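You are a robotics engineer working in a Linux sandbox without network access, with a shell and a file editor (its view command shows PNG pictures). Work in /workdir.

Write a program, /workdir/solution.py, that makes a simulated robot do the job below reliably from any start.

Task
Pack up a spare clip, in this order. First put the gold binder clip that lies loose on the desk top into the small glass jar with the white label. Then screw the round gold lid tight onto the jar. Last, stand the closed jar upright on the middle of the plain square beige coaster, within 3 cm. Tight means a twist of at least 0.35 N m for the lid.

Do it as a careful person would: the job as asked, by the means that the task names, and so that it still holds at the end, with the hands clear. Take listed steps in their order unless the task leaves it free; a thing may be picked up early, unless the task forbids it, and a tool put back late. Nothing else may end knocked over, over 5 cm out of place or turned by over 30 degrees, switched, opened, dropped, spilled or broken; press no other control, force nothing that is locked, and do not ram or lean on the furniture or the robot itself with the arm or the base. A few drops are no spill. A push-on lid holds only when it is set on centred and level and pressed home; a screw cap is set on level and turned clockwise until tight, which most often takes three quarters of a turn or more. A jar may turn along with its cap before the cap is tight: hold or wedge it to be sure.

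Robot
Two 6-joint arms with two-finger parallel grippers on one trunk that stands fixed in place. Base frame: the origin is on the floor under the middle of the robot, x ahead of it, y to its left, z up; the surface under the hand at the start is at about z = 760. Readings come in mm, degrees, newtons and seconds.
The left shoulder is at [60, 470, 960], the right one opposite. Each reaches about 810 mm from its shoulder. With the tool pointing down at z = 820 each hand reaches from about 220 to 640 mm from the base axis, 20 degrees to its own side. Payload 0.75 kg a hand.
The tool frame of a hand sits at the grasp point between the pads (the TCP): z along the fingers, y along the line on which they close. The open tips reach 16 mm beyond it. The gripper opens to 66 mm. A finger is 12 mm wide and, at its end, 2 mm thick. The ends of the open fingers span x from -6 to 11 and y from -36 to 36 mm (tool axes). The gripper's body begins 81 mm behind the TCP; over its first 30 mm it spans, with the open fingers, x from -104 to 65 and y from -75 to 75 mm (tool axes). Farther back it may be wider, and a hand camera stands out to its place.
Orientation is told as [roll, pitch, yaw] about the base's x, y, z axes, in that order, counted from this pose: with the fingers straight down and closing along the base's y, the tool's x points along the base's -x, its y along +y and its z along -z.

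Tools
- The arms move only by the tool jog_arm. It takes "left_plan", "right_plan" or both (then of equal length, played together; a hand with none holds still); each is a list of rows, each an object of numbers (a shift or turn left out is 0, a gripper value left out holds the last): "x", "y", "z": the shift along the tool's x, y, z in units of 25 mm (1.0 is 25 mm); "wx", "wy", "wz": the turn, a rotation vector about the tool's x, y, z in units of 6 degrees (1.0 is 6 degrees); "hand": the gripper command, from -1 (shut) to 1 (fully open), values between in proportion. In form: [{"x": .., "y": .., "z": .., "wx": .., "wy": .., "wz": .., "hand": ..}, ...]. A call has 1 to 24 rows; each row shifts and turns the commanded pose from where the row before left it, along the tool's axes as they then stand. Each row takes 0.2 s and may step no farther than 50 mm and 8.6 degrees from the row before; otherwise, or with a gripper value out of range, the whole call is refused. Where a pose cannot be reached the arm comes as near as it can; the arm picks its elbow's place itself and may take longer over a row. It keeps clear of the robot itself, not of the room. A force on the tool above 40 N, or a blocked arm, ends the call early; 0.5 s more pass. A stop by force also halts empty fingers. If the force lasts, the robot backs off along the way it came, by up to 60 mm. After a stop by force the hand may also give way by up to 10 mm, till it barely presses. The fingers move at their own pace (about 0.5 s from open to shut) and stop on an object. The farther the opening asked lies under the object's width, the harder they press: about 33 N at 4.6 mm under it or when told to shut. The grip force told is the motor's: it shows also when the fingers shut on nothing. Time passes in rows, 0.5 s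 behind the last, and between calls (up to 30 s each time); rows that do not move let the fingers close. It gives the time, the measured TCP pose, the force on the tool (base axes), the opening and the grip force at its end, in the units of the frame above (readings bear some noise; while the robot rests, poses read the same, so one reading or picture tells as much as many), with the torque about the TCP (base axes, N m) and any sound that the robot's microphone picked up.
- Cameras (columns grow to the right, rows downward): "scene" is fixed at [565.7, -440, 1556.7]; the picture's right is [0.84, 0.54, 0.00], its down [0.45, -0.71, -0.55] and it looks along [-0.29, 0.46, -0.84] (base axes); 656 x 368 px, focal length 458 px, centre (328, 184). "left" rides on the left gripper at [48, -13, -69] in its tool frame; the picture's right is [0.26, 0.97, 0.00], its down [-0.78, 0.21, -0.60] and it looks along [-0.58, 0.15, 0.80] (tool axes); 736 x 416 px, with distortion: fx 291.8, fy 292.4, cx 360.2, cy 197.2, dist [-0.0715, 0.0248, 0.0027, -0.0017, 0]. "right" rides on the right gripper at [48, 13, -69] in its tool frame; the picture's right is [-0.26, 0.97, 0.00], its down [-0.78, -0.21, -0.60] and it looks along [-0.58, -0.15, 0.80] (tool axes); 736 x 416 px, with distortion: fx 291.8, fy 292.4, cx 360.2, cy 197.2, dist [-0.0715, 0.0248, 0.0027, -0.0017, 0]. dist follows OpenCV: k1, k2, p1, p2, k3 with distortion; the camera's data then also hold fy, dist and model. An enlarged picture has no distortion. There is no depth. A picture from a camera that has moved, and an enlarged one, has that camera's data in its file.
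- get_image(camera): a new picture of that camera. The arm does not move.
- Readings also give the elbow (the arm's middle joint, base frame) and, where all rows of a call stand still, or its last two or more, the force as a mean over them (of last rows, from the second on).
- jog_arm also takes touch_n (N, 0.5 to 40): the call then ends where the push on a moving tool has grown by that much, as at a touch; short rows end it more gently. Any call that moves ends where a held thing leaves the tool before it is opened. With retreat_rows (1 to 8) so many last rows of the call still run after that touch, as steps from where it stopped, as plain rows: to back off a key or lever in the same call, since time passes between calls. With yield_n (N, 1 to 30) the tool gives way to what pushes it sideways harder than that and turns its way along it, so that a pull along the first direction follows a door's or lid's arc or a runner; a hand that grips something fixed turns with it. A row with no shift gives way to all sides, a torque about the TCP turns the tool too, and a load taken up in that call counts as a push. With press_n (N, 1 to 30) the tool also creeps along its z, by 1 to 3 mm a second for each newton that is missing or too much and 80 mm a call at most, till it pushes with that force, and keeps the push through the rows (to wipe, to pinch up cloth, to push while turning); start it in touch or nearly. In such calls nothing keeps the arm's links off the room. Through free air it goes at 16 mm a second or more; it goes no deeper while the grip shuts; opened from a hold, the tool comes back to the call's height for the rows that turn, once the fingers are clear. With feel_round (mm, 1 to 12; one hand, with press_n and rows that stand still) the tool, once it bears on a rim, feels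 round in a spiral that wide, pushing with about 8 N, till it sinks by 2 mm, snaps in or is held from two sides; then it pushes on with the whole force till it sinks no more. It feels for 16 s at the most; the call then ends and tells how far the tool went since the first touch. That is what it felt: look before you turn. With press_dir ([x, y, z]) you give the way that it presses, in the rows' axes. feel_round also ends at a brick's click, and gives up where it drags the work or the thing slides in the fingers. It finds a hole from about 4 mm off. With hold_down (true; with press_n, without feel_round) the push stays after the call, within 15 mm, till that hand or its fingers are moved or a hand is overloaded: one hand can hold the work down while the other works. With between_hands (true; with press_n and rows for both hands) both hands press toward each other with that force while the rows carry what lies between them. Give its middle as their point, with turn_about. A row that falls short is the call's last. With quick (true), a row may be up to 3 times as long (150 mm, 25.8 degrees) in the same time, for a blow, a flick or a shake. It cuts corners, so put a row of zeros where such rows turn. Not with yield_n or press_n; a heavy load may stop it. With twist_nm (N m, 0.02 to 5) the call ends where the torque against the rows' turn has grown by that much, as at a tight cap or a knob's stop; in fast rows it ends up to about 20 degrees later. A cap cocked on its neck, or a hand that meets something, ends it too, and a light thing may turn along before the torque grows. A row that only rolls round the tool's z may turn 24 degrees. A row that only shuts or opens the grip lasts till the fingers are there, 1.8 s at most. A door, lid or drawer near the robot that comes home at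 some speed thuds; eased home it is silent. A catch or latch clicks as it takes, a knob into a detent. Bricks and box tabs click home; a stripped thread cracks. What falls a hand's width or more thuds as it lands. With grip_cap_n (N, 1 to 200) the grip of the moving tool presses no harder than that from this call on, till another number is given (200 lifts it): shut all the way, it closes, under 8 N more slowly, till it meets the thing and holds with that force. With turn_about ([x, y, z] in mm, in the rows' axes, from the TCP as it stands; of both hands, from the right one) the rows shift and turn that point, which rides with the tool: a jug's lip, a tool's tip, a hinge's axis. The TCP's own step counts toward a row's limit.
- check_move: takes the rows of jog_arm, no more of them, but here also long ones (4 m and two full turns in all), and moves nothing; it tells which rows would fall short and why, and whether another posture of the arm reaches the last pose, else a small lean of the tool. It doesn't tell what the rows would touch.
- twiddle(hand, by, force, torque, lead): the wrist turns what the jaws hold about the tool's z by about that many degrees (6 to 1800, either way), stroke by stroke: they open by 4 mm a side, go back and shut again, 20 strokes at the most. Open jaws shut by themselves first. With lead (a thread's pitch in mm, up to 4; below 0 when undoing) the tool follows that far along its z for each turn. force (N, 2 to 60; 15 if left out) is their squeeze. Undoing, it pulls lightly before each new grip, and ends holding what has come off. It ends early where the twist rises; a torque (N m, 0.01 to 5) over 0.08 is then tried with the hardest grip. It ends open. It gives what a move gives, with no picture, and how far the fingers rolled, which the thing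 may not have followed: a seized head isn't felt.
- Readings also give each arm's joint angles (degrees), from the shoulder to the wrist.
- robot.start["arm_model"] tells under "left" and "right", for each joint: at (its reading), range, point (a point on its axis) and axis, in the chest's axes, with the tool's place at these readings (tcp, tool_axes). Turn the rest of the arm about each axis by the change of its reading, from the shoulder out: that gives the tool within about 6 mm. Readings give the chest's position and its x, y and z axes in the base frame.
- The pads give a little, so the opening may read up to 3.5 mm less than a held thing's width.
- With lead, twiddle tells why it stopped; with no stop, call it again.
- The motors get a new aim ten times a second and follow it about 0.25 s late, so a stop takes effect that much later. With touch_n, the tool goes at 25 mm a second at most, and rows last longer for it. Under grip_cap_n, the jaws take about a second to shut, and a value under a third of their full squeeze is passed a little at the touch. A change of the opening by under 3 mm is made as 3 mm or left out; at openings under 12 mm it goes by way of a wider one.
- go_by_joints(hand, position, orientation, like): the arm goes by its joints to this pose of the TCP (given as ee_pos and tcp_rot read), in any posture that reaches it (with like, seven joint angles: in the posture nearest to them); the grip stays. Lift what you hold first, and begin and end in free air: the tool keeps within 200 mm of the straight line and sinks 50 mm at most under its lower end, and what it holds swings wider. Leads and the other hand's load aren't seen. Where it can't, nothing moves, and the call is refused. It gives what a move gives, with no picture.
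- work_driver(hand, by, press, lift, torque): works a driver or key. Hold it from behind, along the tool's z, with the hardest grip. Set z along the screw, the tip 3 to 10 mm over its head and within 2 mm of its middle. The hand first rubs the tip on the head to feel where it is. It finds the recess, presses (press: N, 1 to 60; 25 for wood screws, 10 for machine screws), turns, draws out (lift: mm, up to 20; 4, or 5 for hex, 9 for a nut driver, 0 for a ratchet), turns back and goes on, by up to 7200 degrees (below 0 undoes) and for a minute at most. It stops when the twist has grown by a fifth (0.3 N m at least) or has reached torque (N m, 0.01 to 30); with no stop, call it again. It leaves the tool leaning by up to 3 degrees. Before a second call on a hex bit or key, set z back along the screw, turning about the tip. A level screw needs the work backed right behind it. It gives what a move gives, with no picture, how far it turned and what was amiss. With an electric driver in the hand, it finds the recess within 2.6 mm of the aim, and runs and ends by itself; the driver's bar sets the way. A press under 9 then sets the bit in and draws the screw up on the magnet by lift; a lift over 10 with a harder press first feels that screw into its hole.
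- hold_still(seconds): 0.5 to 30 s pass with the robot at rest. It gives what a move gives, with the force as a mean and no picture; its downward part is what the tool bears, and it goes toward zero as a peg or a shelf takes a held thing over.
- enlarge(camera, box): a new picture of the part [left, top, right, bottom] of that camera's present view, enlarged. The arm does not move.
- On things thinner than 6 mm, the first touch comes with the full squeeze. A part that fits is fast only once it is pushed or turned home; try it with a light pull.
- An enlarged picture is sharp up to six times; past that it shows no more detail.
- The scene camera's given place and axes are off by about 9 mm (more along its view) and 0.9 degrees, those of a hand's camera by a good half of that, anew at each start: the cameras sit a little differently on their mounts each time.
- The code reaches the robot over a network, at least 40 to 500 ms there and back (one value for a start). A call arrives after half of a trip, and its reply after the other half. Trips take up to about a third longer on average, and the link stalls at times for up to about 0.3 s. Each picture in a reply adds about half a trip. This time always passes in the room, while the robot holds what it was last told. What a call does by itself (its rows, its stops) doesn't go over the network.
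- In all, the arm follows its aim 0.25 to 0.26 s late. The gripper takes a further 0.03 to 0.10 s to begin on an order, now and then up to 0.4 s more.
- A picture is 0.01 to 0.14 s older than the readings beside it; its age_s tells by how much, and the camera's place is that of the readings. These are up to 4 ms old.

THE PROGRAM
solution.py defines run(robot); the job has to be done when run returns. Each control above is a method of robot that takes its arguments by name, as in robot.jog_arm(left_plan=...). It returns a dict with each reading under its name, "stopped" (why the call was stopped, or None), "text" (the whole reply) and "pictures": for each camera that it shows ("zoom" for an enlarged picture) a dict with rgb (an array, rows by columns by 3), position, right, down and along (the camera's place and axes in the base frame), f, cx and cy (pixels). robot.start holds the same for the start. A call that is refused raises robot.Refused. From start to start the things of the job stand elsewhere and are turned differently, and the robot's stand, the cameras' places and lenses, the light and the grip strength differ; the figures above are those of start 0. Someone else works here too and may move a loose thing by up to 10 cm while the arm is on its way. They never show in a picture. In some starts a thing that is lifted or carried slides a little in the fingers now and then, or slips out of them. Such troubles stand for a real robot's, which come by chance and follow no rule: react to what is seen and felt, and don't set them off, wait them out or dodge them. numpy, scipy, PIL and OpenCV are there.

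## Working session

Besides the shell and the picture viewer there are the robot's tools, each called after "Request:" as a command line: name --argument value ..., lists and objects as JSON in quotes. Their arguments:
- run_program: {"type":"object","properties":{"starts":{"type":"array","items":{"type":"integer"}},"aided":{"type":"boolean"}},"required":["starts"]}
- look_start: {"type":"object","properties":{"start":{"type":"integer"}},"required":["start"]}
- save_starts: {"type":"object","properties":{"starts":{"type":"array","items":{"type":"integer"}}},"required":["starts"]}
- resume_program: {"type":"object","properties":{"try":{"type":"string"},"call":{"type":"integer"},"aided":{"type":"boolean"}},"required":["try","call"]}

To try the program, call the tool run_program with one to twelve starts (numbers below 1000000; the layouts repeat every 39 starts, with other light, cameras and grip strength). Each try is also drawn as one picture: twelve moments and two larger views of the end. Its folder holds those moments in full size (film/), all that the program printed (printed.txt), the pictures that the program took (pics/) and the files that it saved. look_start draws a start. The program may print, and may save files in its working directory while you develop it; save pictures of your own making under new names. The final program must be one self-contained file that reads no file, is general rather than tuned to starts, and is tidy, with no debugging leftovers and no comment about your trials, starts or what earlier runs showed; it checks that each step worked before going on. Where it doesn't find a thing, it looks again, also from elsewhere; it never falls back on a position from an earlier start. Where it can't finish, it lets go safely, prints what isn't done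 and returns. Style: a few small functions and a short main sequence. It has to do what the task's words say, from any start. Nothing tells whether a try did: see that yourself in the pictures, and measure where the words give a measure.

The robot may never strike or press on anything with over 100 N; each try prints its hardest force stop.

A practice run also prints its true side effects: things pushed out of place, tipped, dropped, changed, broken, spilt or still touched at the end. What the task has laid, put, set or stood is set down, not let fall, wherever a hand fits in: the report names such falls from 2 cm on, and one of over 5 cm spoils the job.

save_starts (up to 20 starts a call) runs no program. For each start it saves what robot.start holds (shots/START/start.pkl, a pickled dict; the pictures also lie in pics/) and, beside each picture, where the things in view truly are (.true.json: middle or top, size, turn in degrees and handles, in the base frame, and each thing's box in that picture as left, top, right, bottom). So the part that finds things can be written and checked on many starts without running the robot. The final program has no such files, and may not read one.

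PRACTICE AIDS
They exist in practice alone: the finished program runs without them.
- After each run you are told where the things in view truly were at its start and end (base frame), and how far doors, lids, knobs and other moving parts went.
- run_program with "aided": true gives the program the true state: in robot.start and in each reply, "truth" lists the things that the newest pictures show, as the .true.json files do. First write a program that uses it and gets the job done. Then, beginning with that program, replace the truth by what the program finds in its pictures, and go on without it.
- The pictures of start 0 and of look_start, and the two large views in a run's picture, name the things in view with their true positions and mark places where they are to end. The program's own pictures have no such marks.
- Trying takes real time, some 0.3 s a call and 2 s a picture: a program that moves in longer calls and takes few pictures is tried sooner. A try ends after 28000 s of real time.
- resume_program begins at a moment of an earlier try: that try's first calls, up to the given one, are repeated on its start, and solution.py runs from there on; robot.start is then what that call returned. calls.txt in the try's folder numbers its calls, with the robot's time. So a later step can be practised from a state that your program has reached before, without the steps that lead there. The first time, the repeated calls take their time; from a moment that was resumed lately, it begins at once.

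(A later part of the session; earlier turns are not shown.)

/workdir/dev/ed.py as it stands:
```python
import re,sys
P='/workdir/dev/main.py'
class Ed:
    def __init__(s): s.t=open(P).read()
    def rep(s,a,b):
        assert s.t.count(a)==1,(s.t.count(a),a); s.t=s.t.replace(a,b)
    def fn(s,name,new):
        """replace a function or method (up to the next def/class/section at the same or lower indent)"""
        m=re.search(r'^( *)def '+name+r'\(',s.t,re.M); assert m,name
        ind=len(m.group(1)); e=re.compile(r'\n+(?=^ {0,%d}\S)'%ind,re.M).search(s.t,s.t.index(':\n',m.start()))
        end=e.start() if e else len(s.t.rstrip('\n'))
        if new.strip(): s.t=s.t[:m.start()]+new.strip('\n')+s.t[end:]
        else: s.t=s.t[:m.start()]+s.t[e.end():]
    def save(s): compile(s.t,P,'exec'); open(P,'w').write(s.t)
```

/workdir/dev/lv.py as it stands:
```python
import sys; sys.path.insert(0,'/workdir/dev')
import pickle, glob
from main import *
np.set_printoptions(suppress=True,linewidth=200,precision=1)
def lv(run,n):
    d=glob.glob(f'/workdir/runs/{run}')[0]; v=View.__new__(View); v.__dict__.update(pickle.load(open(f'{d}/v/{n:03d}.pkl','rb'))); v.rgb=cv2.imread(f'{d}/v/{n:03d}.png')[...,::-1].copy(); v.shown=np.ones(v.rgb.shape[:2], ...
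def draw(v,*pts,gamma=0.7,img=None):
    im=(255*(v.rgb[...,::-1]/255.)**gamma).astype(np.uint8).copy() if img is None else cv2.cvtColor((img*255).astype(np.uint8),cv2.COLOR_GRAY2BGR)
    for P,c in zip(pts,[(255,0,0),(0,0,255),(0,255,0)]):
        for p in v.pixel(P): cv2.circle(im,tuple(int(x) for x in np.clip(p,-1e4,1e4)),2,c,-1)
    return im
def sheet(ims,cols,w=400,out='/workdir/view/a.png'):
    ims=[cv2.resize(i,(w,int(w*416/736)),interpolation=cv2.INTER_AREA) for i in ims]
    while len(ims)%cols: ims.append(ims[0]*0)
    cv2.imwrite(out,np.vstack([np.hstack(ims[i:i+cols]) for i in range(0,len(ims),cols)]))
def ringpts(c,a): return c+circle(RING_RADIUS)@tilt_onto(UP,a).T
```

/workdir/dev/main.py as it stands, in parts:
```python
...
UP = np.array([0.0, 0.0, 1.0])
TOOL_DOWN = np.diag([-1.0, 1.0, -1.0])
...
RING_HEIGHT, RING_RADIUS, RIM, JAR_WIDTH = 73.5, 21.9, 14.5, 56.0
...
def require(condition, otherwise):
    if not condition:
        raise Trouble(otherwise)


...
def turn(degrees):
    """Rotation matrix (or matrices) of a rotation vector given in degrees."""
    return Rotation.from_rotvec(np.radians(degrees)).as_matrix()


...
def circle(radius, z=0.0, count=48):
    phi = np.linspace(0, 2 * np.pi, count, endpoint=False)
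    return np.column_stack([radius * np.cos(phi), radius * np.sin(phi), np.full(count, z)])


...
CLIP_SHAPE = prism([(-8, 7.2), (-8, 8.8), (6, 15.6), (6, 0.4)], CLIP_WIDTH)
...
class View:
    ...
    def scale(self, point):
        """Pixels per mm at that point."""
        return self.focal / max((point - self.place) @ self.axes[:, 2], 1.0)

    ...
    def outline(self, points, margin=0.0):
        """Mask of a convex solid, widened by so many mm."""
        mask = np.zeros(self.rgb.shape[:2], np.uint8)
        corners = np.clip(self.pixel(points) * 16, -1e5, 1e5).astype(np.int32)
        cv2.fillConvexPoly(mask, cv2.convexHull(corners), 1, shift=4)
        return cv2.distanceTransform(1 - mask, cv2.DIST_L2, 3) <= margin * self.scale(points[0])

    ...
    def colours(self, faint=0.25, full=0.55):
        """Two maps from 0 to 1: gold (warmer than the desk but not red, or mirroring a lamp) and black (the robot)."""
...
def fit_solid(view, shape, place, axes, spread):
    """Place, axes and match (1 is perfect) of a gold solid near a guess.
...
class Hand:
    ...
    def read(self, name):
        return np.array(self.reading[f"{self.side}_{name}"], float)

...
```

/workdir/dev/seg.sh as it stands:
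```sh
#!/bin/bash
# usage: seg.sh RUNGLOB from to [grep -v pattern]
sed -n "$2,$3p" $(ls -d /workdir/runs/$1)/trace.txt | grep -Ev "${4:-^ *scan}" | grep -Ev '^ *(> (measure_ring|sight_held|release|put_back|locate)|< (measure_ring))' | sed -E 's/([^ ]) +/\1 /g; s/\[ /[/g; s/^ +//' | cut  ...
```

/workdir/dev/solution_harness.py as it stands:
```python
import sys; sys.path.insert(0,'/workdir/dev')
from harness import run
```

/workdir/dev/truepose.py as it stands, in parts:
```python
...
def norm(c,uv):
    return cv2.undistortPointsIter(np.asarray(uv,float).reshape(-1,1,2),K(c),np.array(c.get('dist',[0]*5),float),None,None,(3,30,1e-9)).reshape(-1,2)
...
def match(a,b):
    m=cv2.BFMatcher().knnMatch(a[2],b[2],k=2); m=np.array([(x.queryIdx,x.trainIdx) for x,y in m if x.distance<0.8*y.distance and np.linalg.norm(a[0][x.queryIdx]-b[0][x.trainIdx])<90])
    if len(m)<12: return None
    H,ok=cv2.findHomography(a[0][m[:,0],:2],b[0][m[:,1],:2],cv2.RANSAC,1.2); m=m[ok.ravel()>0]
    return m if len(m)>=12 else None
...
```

```bash
cd /workdir/dev && cat > t10.py <<'E'
"""scores of the checked fits, lowest first, by calling function"""
import re,glob,sys,collections
S=collections.defaultdict(list)
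for f in sorted(sum((glob.glob(f'/workdir/runs/{g}/trace.txt') for g in sys.argv[1:]),[])):
    stack={}
    for l in open(f):
        ind=len(l)-len(l.lstrip()); m=re.match(r' *> (\w+)',l)
        if m: stack={k:v for k,v in stack.items() if k<ind}; stack[ind]=m[1]
        m=re.match(r' *(fit_solid|fit_ring|fit_clip) v(\d+) -> .* (-?[\d.]+)\)$',l)
        if m:
            path=[v for k,v in sorted(stack.items()) if k<ind]
            if m[1]=='fit_solid' and path[-1]=='sight_clip': continue
            S[m[1]+' '+'/'.join(path[-3:])].append((float(m[3]),f.split('/')[-2].replace('_start','/')[1:]+'#'+m[2]))
for k,v in sorted(S.items()):
    v.sort(); print(k,len(v),'med',v[len(v)//2][0],' '.join(f'{a}({b})' if i<2 else f'{a}' for i,(a,b) in enumerate(v[:6])))
E
python3 t10.py '029*' '030*' '032*' '033*'
```

```text
fit_clip put_clip_in_jar/pick_clip/sight_clip 33 med 0.89 0.81(33/2040#77) 0.85(29/17#62) 0.85 0.85 0.85 0.86
fit_clip put_clip_in_jar/sight_clip 40 med 0.9 0.0(33/2028#33) 0.8(33/2040#31) 0.83 0.84 0.85 0.85
fit_ring carry_jar/sight_ring/measure_ring 83 med 0.79 0.42(29/24#44) 0.63(32/1140#129) 0.64 0.68 0.69 0.7
fit_ring close_jar/hold_jar/measure_ring 105 med 0.51 0.31(33/2040#158) 0.33(29/17#144) 0.35 0.39 0.39 0.4
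fit_ring lower_clip/bring_to_mouth/sight_mouth 32 med 0.66 0.54(29/26#101) 0.55(32/1140#81) 0.57 0.59 0.59 0.6
fit_ring put_clip_in_jar/clip_shows_in_jar 66 med 0.88 0.53(33/2044#102) 0.53(33/2044#106) 0.59 0.62 0.65 0.69
fit_ring put_clip_in_jar/lower_clip/sight_mouth 32 med 0.42 0.3(30/31#108) 0.32(29/17#88) 0.35 0.36 0.37 0.38
fit_ring put_clip_in_jar/sight_ring/measure_ring 66 med 0.88 0.75(32/1140#51) 0.76(29/29#81) 0.77 0.77 0.78 0.79
fit_ring seat_lid/bring_to_mouth/sight_mouth 34 med 0.31 0.18(33/2041#173) 0.23(33/2041#236) 0.24 0.24 0.24 0.26
fit_ring seat_lid/sight_ring/measure_ring 70 med 0.7 0.57(32/1140#205) 0.6(32/1140#165) 0.61 0.61 0.62 0.62
fit_ring sight_jar/sight_ring/measure_ring 141 med 0.8 0.08(30/37#48) 0.08(30/7#44) 0.09 0.66 0.66 0.67
fit_solid close_jar/screw_lid/sight_lid 66 med 0.93 0.79(32/1140#239) 0.86(29/21#186) 0.87 0.88 0.88 0.88
fit_solid lower_clip/bring_to_mouth/sight_held 33 med 0.9 0.43(33/2044#84) 0.82(30/7#98) 0.83 0.83 0.84 0.87
fit_solid put_clip_in_jar/pick_clip 66 med 0.89 0.82(33/2036#70) 0.83(29/27#85) 0.83 0.83 0.84 0.84
fit_solid put_clip_in_jar/pick_clip/sight_held 33 med 0.91 0.74(30/35#77) 0.75(29/29#107) 0.77 0.81 0.82 0.86
fit_solid seat_lid/bring_to_mouth/sight_held 34 med 0.87 0.79(33/2041#172) 0.81(33/2045#228) 0.82 0.83 0.84 0.84
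fit_solid seat_lid/pick_lid/sight_lid 102 med 0.96 0.78(32/1140#213) 0.87(30/3#157) 0.87 0.89 0.9 0.9
fit_solid stand_jar_on_coaster/carry_jar/sight_lid 74 med 0.86 0.77(30/37#270) 0.78(29/29#247) 0.78 0.82 0.83 0.83
fit_solid stand_jar_on_coaster/sight_closed_jar 70 med 0.86 0.8(29/27#224) 0.8(29/29#238) 0.81 0.81 0.81 0.82
```

```bash
cd /workdir/dev && cat > t11.py <<'E'
from lv import *
ims=[]
for run,n in(('033_start2044',78),('033_start2044',84),('030_start35',77),('033_start2041',173)):
    v=lv(run,n); g,b=v.colours()
    ims+=[draw(v,gamma=0.5),np.dstack([b*255,g*255,g*255]).astype(np.uint8)]
    if n==84: print(v.rgb[270:290,350:380].mean((0,1)),v.rgb[300:330,560:600].mean((0,1)),v.rgb[100:130,560:600].mean((0,1)))
v=lv('033_start2041',173); ims[-2]=draw(v,ringpts(np.array([352.9,41,831.1]),UP),gamma=0.5)
sheet(ims,4,380)
E
python3 t11.py
```

```text
[5.8 3.  1. ] [5.7 4.7 3.7] [68.9 61.2 33.5]
```

View /workdir/view/a.png

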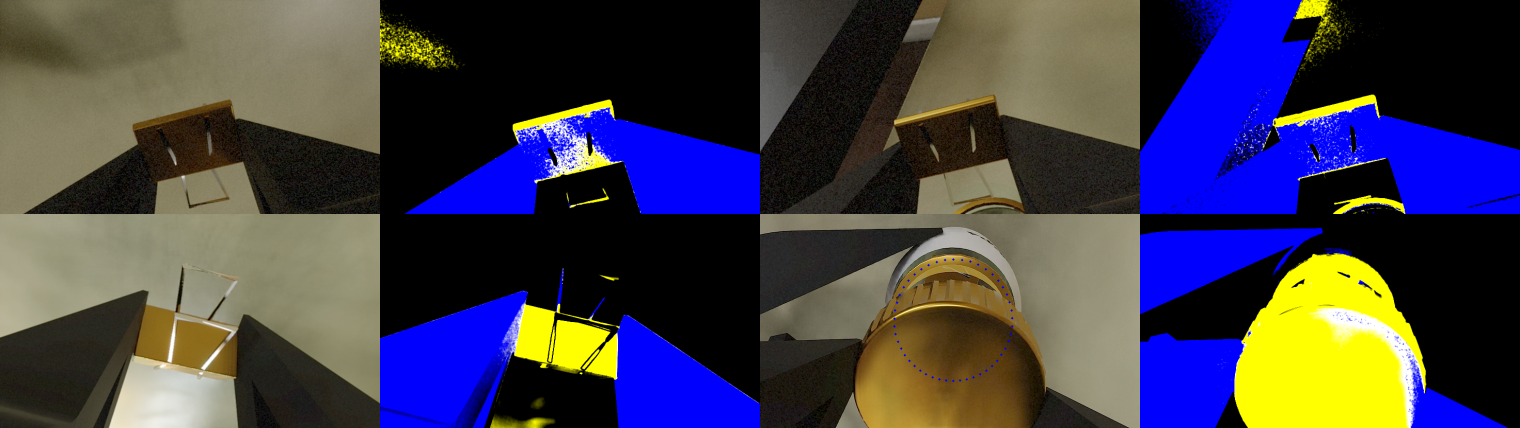

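```bash
cd /workdir/dev && cat > t11.py <<'E'
from lv import *
v=lv('033_start2044',84)
axes=turn([0,20.5,0])@TOOL_DOWN
for d in ([0,0,0],[0,0,0],[2,0,0],[-2,0,1],[0,1.5,0],[4,0,0]):
    p,a,m=fit_solid(v,CLIP_SHAPE,v.tcp+v.tool@(np.array([11.8,-0.1,21])+d),v.tool@axes,[2,2,1,0,0,0])
    print((p-v.tcp)@v.tool,round(m,2))
E
python3 t11.py; grep -h "< sight_held" ../runs/033*/trace.txt | awk '{$1="";$2="";print}' | sed 's/R\[.*//' | paste - - - | head -12
```

```text
[12.2 -0.1 20.8] 0.43
[12.2 -0.1 20.8] 0.43
[12.2 -0.1 20.8] 0.43
[12.2 -0.1 20.8] 0.43
[12.2 -0.1 20.8] 0.43
[12.2 -0.1 20.8] 0.43
  ([ 2.6 0.1 25.1] 	  ([ 2.4 0.4 25.5] 	  ([ 1.1 0.2 21.4] 
  ([ 1.4 -0.5 22.8] 	  ([ 1.1 0.1 25.6] 	  ([ 1. 0. 20.1] 
  ([ 3.4 -0.1 24.5] 	  ([ 2.7 0.1 26.7] 	  ([ 2.8 0.1 22.3] 
  ([10.6 0.3 22.6] 	  ([10.7 0.3 22.5] 	  ([ 2.9 0.1 20.3] 
  ([ 3.9 0.1 22.9] 	  ([ 3.6 0. 23.6] 	  ([ 2.1 0.3 19.2] 
  ([ 3.8 -0.3 25.3] 	  ([ 4. -0.3 24.9] 	  ([ 2.4 -0.3 24.5] 
  ([ 7.1 0.4 20. ] 	  ([ 4.8 -0.2 22.3] 	  ([ 1.9 0.1 18.4] 
  ([ 1.1 0.2 22.3] 	  ([ 0.5 0.8 23.5] 	  ([ 1.8 -0.5 21.2] 
  ([ 2.7 -0.3 25.5] 	  ([ 4.3 -0.1 28.5] 	  ([ 4.8 -0.2 22.8] 
  ([ 2.6 0.2 18.6] 	  ([ 8.7 0. 19.4] 	  ([ 8.9 0.1 19.2] 
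  ([ 2.1 -0.1 19.8] 	  ([11.8 -0.1 21. ] 	  ([ 2.9 0.6 19.7] 
  ([ 3.4 -0.2 22.5] 	  ([ 0.6 0.2 24.4] 	  ([-0.2 0. 19.4] 
```

```bash
cd /workdir/dev && cat > t12.py <<'E'
from t8 import *
res=[]
for f in sorted(sum((glob.glob(f'/workdir/runs/{g}/trace.txt') for g in ('028*','029*','030*','032*','033*')),[])):
    run=f.split('/')[-2]; best=(0,0,0)
    for l in open(f):
        if '> pick_clip' in l: break
        m=re.search(r'fit_ring v(\d+) -> \(\[(.*?)\].* ([\d.]+)\)$',l)
        if m and float(m[3])>0.6:
            v=lv(run,int(m[1])); ring=np.array(m[2].split(),float)
            band_=v.outline(ring+circle(RING_RADIUS+4))&~v.outline(ring+circle(RING_RADIUS-6))
            mask=(v.outline(ring-68*UP+circle(24))|v.outline(ring+circle(RING_RADIUS-6)))&~band_
            s=v.scale(ring-62*UP)**2
            best=max(best,(round(v.colours(.7,1.1)[0][mask].sum()/s),round(v.colours()[0][mask].sum()/s),int(m[1])))
    res.append((best,run))
print(sorted(res,reverse=True)[:8])
E
python3 t12.py
```

```text
[((41, 41, 67), '028_start17'), ((27, 28, 55), '030_start33'), ((10, 10, 45), '030_start34'), ((9, 14, 69), '030_start31'), ((0, 469, 70), '030_start7'), ((0, 278, 46), '028_start10'), ((0, 216, 45), '033_start2029'), ((0, 167, 56), '029_start21')]
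```

```bash
cd /workdir/dev && cat > e.py <<'E'
from ed import Ed
e=Ed()
e.rep('''    """Look straight down into the jar: a gold patch of the clip's size has to show on its bottom."""''',
'''    """Look straight down into the jar: a patch of the clip's size has to show, more golden than any shadow."""''')
e.rep('''    area = view.colours()[0][view.outline(ring + circle(RING_RADIUS - 4))].sum() / view.scale(ring - 62 * UP) ** 2
    return 100 < area < 650
''','''    gold = view.colours(0.7, 1.1)[0][view.outline(ring + circle(RING_RADIUS - 6))]
    return 80 < gold.sum() / view.scale(ring - 62 * UP) ** 2 < 600
''')
e.rep('require(match > 0.6, "what the hand took','require(match > 0.25, "what the hand took')
e.rep('require(score > 0.2, "the jar is not where it was")\n    return ring','require(score > 0.14, "the jar is not where it was")\n    return ring')
e.save()
E
python3 e.py; cd ..; dev/seg.sh 033_start2045 232 262 '^ *(scan|fit|lean)' 150;  dev/seg.sh 033_start2045 292 304 '^ *(scan|fit|lean)' 150; dev/seg.sh 033_start2045 385 410 '^ *(scan|fit|lean)' 150
```

```text
< locate [408.1 -29.3 833.5]
> sight_ring R [408.1 -29.3 833.5] R[4.4 -8.3 56. ]
#112 172.70 r 5 [388.4 -54.6 912.9] [0.1 -9. 56.2] [14.5 17.8 -0.1] [-0.41, 0.24, -0.02] w 66.0 0.1
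#114 175.00 r 4 [407.7 -47.1 887.3] [2.2 -8.4 56. ] [-12.8 -13.3 0.6] [-0.3, 0.14, 0.04] w 66.0 0.2
#115 176.20 r 3 [405.5 -46.4 884.6] [2.4 -8.2 56. ] [5.2 3.6 3.6] [-0.2, -0.01, 0.06] w 66.0 0.2
< sight_ring [415.3 -30.3 832.8]
> take R [415.3 -30.3 836.8] R[4.4 -8.3 56. ] (38 50)
#117 178.10 r 5 [415.4 -33.1 865.4] [1.5 -8.5 55.8] [-8.7 -11.3 2.4] [-0.29, 0.35, 0.04] w 66.0 0.1
#118 179.50 r 4 [415. -28.7 857.9] [1.4 -9.1 55.8] [3. 2.7 5.6] [-0.39, 0.21, 0.07] w 66.0 0.0
#119 180.70 r 3 [414.3 -30.4 853.7] [1.5 -8.9 55.8] [3.7 4. 4.9] [-0.37, 0.21, -0.01] w 66.0 0.1
#120 182.20 r 1 {hand:-1.00} [414.8 -30.8 853.6] [1.7 -8.9 55.7] [-2.5 -3.3 5.3] [-0.07, -0.01, -0.01] w 40.9 33.2
TRUE binder clip [413, -22, 779] -9 90
TRUE clip jar [416, -24, 804] 114 1
#121 184.40 r 5 [417.2 -28.8 884.6] [1.6 -9.6 55.7] [-1.7 -2.5 -0.8] [0.14, 0.02, -0.01] w 0.0 25.9 stopped in row 5 (right): the held thing left the 
TRUE binder clip [415, -18, 779] 15 90
TRUE clip jar [416, -21, 804] 116 0
!!! TROUBLE carry_jar the right arm was stopped: stopped in row 5 (right hand): the held thing left the tool; the commanded pose is now the measured o
> clear_hands (<class 'main.Trouble'> <class '__main__.Refused'> <class 'ValueError'> <class 'cv2.error'>)
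#122 185.20 l 1 {hand:1.00} [259.6 342.4 983.4] [-0.2 -3.3 -0.1] [1.1 -0.1 0.3] [-0.06, 0.05, 0.01] w 65.8 0.1
< sight_ring [415.5 -27.1 832.5]
> take R [415.5 -27.1 836.5] R[4.4 -8.3 55.9] (38 50)
#138 210.70 r 5 [413.4 -30.3 865.1] [1.4 -8.4 55.7] [-11.7 -15.8 1.2] [-0.42, 0.19, 0.11] w 65.8 0.1
#139 212.10 r 4 [415.4 -27. 855.3] [1.4 -8.8 55.7] [-11.3 -13.5 1.7] [-0.39, 0.21, 0.04] w 65.8 0.0
#140 213.60 r 1 {hand:-1.00} [415.8 -25.6 855. ] [1.6 -8.9 56. ] [-7. -10.2 2.3] [0.01, 0.14, 0.02] w 40.9 33.6
TRUE binder clip [415, -17, 779] 15 91
TRUE clip jar [416, -20, 804] 116 1
#141 215.90 r 5 [417.8 -23.3 883.6] [1.4 -9.6 56. ] [8.1 10.1 3.1] [-0.4, 0.23, 0.04] w 0.0 25.6 stopped in row 5 (right): the held thing left the too
TRUE binder clip [408, -20, 780] 32 91
TRUE clip jar [417, -15, 805] 122 2
!!! TROUBLE carry_jar the right arm was stopped: stopped in row 5 (right hand): the held thing left the tool; the commanded pose is now the measured o
#176 272.60 r 4 [398.8 -34.3 886.1] [1.2 -8.7 56.4] [-11.5 -15.1 -0.3] [-0.33, 0.27, -0.01] w 65.8 0.0
< sight_ring [409.9 -18.7 832.4]
> take R [409.9 -18.7 836.4] R[4.4 -8.3 56.4] (38 50)
#178 274.60 r 5 [410.7 -19.3 869. ] [1.2 -9.2 56.4] [-14.2 -17.3 -1.3] [0.36, -0.22, -0.04] w 65.8 0.0
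#179 275.80 r 3 [408.3 -21.9 863.8] [1.3 -8.4 56.4] [3.6 5.5 4.7] [-0.23, 0.19, 0.04] w 65.8 0.1
#180 277.20 r 4 [409.3 -20.2 853.3] [1.3 -8.8 56. ] [-0.9 -2.5 4.5] [-0.21, 0.27, 0.03] w 65.8 0.0
#181 278.90 r 1 {hand:-1.00} [409.5 -20.1 851.7] [1.3 -8.8 55.9] [-9.3 -11.6 1.1] [0.21, -0.35, -0.04] w 39.8 32.9
TRUE binder clip [412, -7, 779] 56 90
TRUE clip jar [411, -12, 804] 127 0
#182 280.50 r 5 [409.6 -19.6 872.4] [1.3 -8.4 56. ] [1. -0.7 -10.6] [0.36, -0.2, 0.03] w 39.8 32.9
TRUE binder clip [411, -7, 800] 56 90
TRUE clip jar [410, -12, 825] 127 1
#183 282.80 r 8 [351.2 36.9 871.3] [1.1 -8.3 55.9] [-12.7 -23.3 -3.2] [0.4, -0.12, 0.02] w 39.8 33.2
TRUE binder clip [352, 50, 798] 56 90
TRUE clip jar [352, 45, 823] 127 1
#184 284.20 r 4 [348.2 39.1 854.1] [1.2 -8.1 55.9] [2.6 3.4 3.8] [-0.39, 0.2, 0.06] w 39.8 32.9
TRUE binder clip [349, 51, 781] 56 90
TRUE clip jar [348, 47, 806] 127 1
#185 285.40 r 3 [349.8 37.9 854.4] [1.2 -8. 55.9] [-10.4 -17.3 -2.8] [0.27, -0.28, -0.02] w 39.8 32.9
TRUE binder clip [351, 51, 781] 56 90
```

```bash
cd /workdir/dev && cat > t13.py <<'E'
"""every carry of the jar: grip width, height of the tips over the jar's middle, where it slipped"""
import re,glob,sys,numpy as np
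from scipy.spatial.transform import Rotation as R
TD=np.diag([-1,1,-1.])
rows=[]
for f in sorted(sum((glob.glob(f'/workdir/runs/{g}/trace.txt') for g in sys.argv[1:]),[])):
    L=open(f).read().split('\n'); jar=None; closed=False
    for i,l in enumerate(L):
        if '> screw_lid' in l: closed=True
        if '> carry_jar' in l:
            ind=len(l)-len(l.lstrip()); j=i+1
            while len(L[j])-len(L[j].lstrip())>ind: j+=1
            seg=L[i:j]; k=next((k for k,x in enumerate(seg) if 'hand:-1' in x),None)
            if k is None: continue
            m=re.match(r' *#(\d+) [\d.]+ ([lr]) \d+ +(\{.*?\})? *\[([^]]*)\] n?\[([^]]*)\].* w ([\d.]+) ([\d.]+)',seg[k])
            p=np.array(m[4].split(),float)
            tj=[x for x in L[:i+k+3] if 'TRUE clip jar' in x][-1]; c=eval(re.search(r'\[.*?\]',tj)[0])
            calls=[x for x in seg[k+1:] if x.lstrip().startswith('#')]
            s=next((f"SLIP call {n} "+re.search(r'row \d+',x)[0] for n,x in enumerate(calls) if 'left the tool' in x),'')
            ws=[float(re.search(r' w ([\d.]+)',x)[1]) for x in calls if 'hand:' not in x][:4]
            lift=[eval(re.search(r'\[.*?\]',x)[0])[2] for x in seg[k+3:] if 'TRUE clip jar' in x][:3]
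            tk=next(x for x in seg if '> take' in x); tilt=np.linalg.norm(np.array(re.search(r'R\[(.*?)\]',tk.split(']',1)[1])[1].split(),float)[:2])
            rows.append((closed,s!='',f.split('/')[-2][1:].replace('_start','/'),m[2],m[6],m[7],f'dz {p[2]-c[2]:.0f} tilt {tilt:.0f}',s,ws,lift))
for r in sorted(rows,key=lambda r:(r[0],r[1],r[4])):
    if not r[0] or r[1]: print(*r[:1],*r[2:])
print(sum(r[0] for r in rows),'closed carries')
E
python3 t13.py '028*' '029*' '030*' '032*' '033*'
```

```text
Traceback (most recent call last):
  File "/workdir/dev/t13.py", line 17, in <module>
    tj=[x for x in L[:i+k+3] if 'TRUE clip jar' in x][-1]; c=eval(re.search(r'\[.*?\]',tj)[0])
       ~~~~~~~~~~~~~~~~~~~~~~~~~~~~~~~~~~~~~~~~~~~~~~^^^^
IndexError: list index out of range
```

```bash
cd /workdir/dev && python3 t13.py '028*' '029*' '030*' '033*'
```

```text
False 28/16 l 39.6 33.2 dz 50 tilt 0  [39.6, 39.6, 39.6, 39.6] [830, 826, 806]
False 30/30 l 39.6 27.6 dz 54 tilt 7  [39.6, 39.6, 39.6, 39.6] [835, 827, 810]
False 33/2036 l 39.6 33.1 dz 47 tilt 4  [39.6, 39.6, 39.6, 39.6] [834, 823, 811]
False 33/2040 r 39.7 26.7 dz 51 tilt 0  [39.7, 39.7, 39.7, 39.7] [831, 823, 806]
False 28/15 l 39.8 32.8 dz 44 tilt 17  [39.8, 39.7, 39.7, 39.7] [833, 826, 807]
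False 29/17 l 39.8 32.2 dz 45 tilt 2  [39.8, 39.8, 39.8, 39.8] [830, 825, 810]
False 29/26 r 39.8 22.9 dz 54 tilt 24  [39.8, 39.8, 39.8, 39.8] [828, 825, 812]
False 30/32 r 39.8 32.7 dz 50 tilt 9  [39.8, 39.8, 39.8, 39.8] [832, 827, 811]
False 33/2030 l 39.8 23.7 dz 46 tilt 21  [39.8, 39.8, 39.8, 39.8] [822, 827, 815]
False 33/2045 r 39.8 32.9 dz 48 tilt 9  [39.8, 39.8, 39.8, 39.8] [825, 823, 806]
False 29/21 l 39.9 23.2 dz 49 tilt 11  [39.9, 39.9, 39.9, 39.9] [822, 825, 810]
False 30/37 l 39.9 31.0 dz 19 tilt 0  [39.9, 39.9, 39.9, 39.9] [833, 832, 808]
False 28/12 r 40.0 22.9 dz 51 tilt 0  [40.0, 40.0, 40.0, 40.0] [831, 826, 805]
False 30/30 l 40.0 28.0 dz 50 tilt 8  [40.0, 40.0, 40.0, 40.0] [827, 827, 807]
False 30/36 r 40.0 28.3 dz 51 tilt 8  [40.0, 40.0, 40.0, 40.0] [827, 824, 826]
False 33/2041 l 40.0 32.8 dz 46 tilt 6  [40.0, 40.0, 40.0, 40.0] [825, 824, 812]
False 33/2042 r 40.0 32.8 dz 50 tilt 31  [40.0, 40.0, 40.0, 40.0] [824, 822, 826]
False 28/14 r 40.1 28.6 dz 50 tilt 9  [40.1, 40.1, 40.1, 40.1] [834, 832, 808]
False 28/17 r 40.1 31.2 dz 46 tilt 20  [40.1, 40.1, 40.1, 40.1] [829, 819, 832]
False 29/25 r 40.3 32.9 dz 46 tilt 9  [40.3, 40.3, 40.3, 40.0] [832, 827, 809]
False 29/28 l 40.3 22.4 dz 24 tilt 0  [40.3, 40.3, 40.3, 40.3] [829, 809, 804]
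False 30/3 l 40.3 30.0 dz 47 tilt 13  [40.3, 40.3, 40.3, 40.3] [823, 825, 811]
False 30/38 l 40.3 31.0 dz 49 tilt 0  [40.3, 40.3, 40.3, 40.1] [831, 823, 808]
False 28/15 r 40.6 32.9 dz 51 tilt 21  [40.6, 40.6, 40.6, 40.6] [827, 828, 809]
False 29/26 l 40.6 22.5 dz 49 tilt 9  [40.6, 40.6, 40.6, 40.6] [825, 825, 810]
False 30/31 l 40.6 30.8 dz 51 tilt 6  [40.6, 40.0, 40.0, 40.0] [828, 825, 811]
False 28/10 r 40.7 22.3 dz 47 tilt 23  [40.7, 40.7, 40.7, 40.7] [826, 826, 811]
False 28/10 r 40.7 22.1 dz 47 tilt 9  [40.7, 40.7, 40.7, 40.7] [829, 827, 809]
False 33/2028 r 40.7 32.7 dz 43 tilt 9  [40.7, 40.7, 40.7, 40.7] [829, 820, 823]
False 33/2029 r 40.7 25.0 dz 44 tilt 19  [40.7, 40.7, 40.7, 40.7] [825, 821, 810]
False 29/24 l 40.8 33.0 dz 51 tilt 10  [40.8, 40.8, 40.8, 40.8] [829, 822, 808]
False 29/27 r 40.8 33.0 dz 24 tilt 9  [40.8, 40.8, 40.8, 40.8] [843, 828, 813]
False 29/28 l 40.8 22.4 dz 49 tilt 0  [40.8, 40.8, 40.8, 40.8] [831, 826, 806]
False 30/34 r 40.8 30.9 dz 54 tilt 17  [40.8, 40.8, 40.8, 40.8] [829, 821, 828]
False 33/2039 l 40.8 25.8 dz 50 tilt 0  [40.8, 40.8, 40.8, 40.6] [831, 824, 810]
False 33/2040 r 40.8 26.7 dz 54 tilt 5  [40.8, 40.8, 40.8, 40.8] [830, 826, 808]
False 28/20 l 40.9 33.2 dz 49 tilt 10  [40.9, 40.9, 40.9, 40.7] [827, 825, 812]
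False 30/35 l 40.9 33.3 dz 54 tilt 19  [40.9, 40.9, 40.9, 40.9] [825, 826, 809]
False 28/12 r 41.0 22.8 dz 53 tilt 9  [41.0, 41.0, 41.0, 40.8] [826, 828, 808]
False 30/7 l 41.1 31.8 dz 49 tilt 3  [41.1, 41.1, 41.1, 41.1] [831, 821, 827]
False 33/2030 r 41.1 23.9 dz 51 tilt 9  [41.1, 41.1, 41.1, 41.1] [830, 825, 809]
False 29/29 l 39.7 25.1 dz 49 tilt 0 SLIP call 1 row 7 [39.7, 0.0] [832, 804]
False 33/2045 r 40.0 33.1 dz 48 tilt 9 SLIP call 0 row 5 [0.0] [804]
False 29/25 r 40.3 33.0 dz 46 tilt 9 SLIP call 1 row 10 [40.3, 0.0] [832, 804]
False 28/14 r 40.5 29.3 dz 21 tilt 15 SLIP call 1 row 7 [40.5, 0.0] [804]
False 29/28 l 40.8 21.5 dz 50 tilt 0 SLIP call 0 row 5 [0.0] [804]
False 33/2034 r 40.9 33.0 dz 52 tilt 7 SLIP call 2 row 1 [40.9, 31.2, 0.0] [828, 806, 804]
False 33/2045 r 40.9 33.2 dz 50 tilt 9 SLIP call 0 row 5 [0.0] [804]
False 33/2045 r 40.9 33.6 dz 51 tilt 9 SLIP call 0 row 5 [0.0] [805]
False 29/28 l 41.0 22.1 dz 49 tilt 0 SLIP call 0 row 5 [0.0] [804]
True 28/12 r 45.6 23.0 dz 56 tilt 11 SLIP call 0 row 5 [0.0] [804]
True 28/14 r 45.6 29.6 dz 52 tilt 4 SLIP call 1 row 13 [45.4, 0.0] [830, 804]
True 30/38 r 45.6 30.8 dz 50 tilt 9 SLIP call 1 row 7 [45.6, 0.0] [832, 807]
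True 33/2042 r 45.6 32.7 dz 56 tilt 16 SLIP call 1 row 7 [45.6, 0.0] [828, 804]
True 29/27 r 45.7 33.4 dz 57 tilt 11 SLIP call 0 row 5 [0.0] [804]
True 28/14 r 45.8 29.0 dz 56 tilt 10 SLIP call 0 row 5 [0.0] [804]
True 28/14 r 45.8 28.6 dz 53 tilt 10 SLIP call 1 row 8 [45.8, 0.0] [830, 804]
True 30/3 r 45.8 30.0 dz 58 tilt 9 SLIP call 1 row 8 [45.8, 0.0] [825, 804]
48 closed carries
```

```bash
cd /workdir && cp dev/solution_harness.py solution.py
```

```text
(no output)
```

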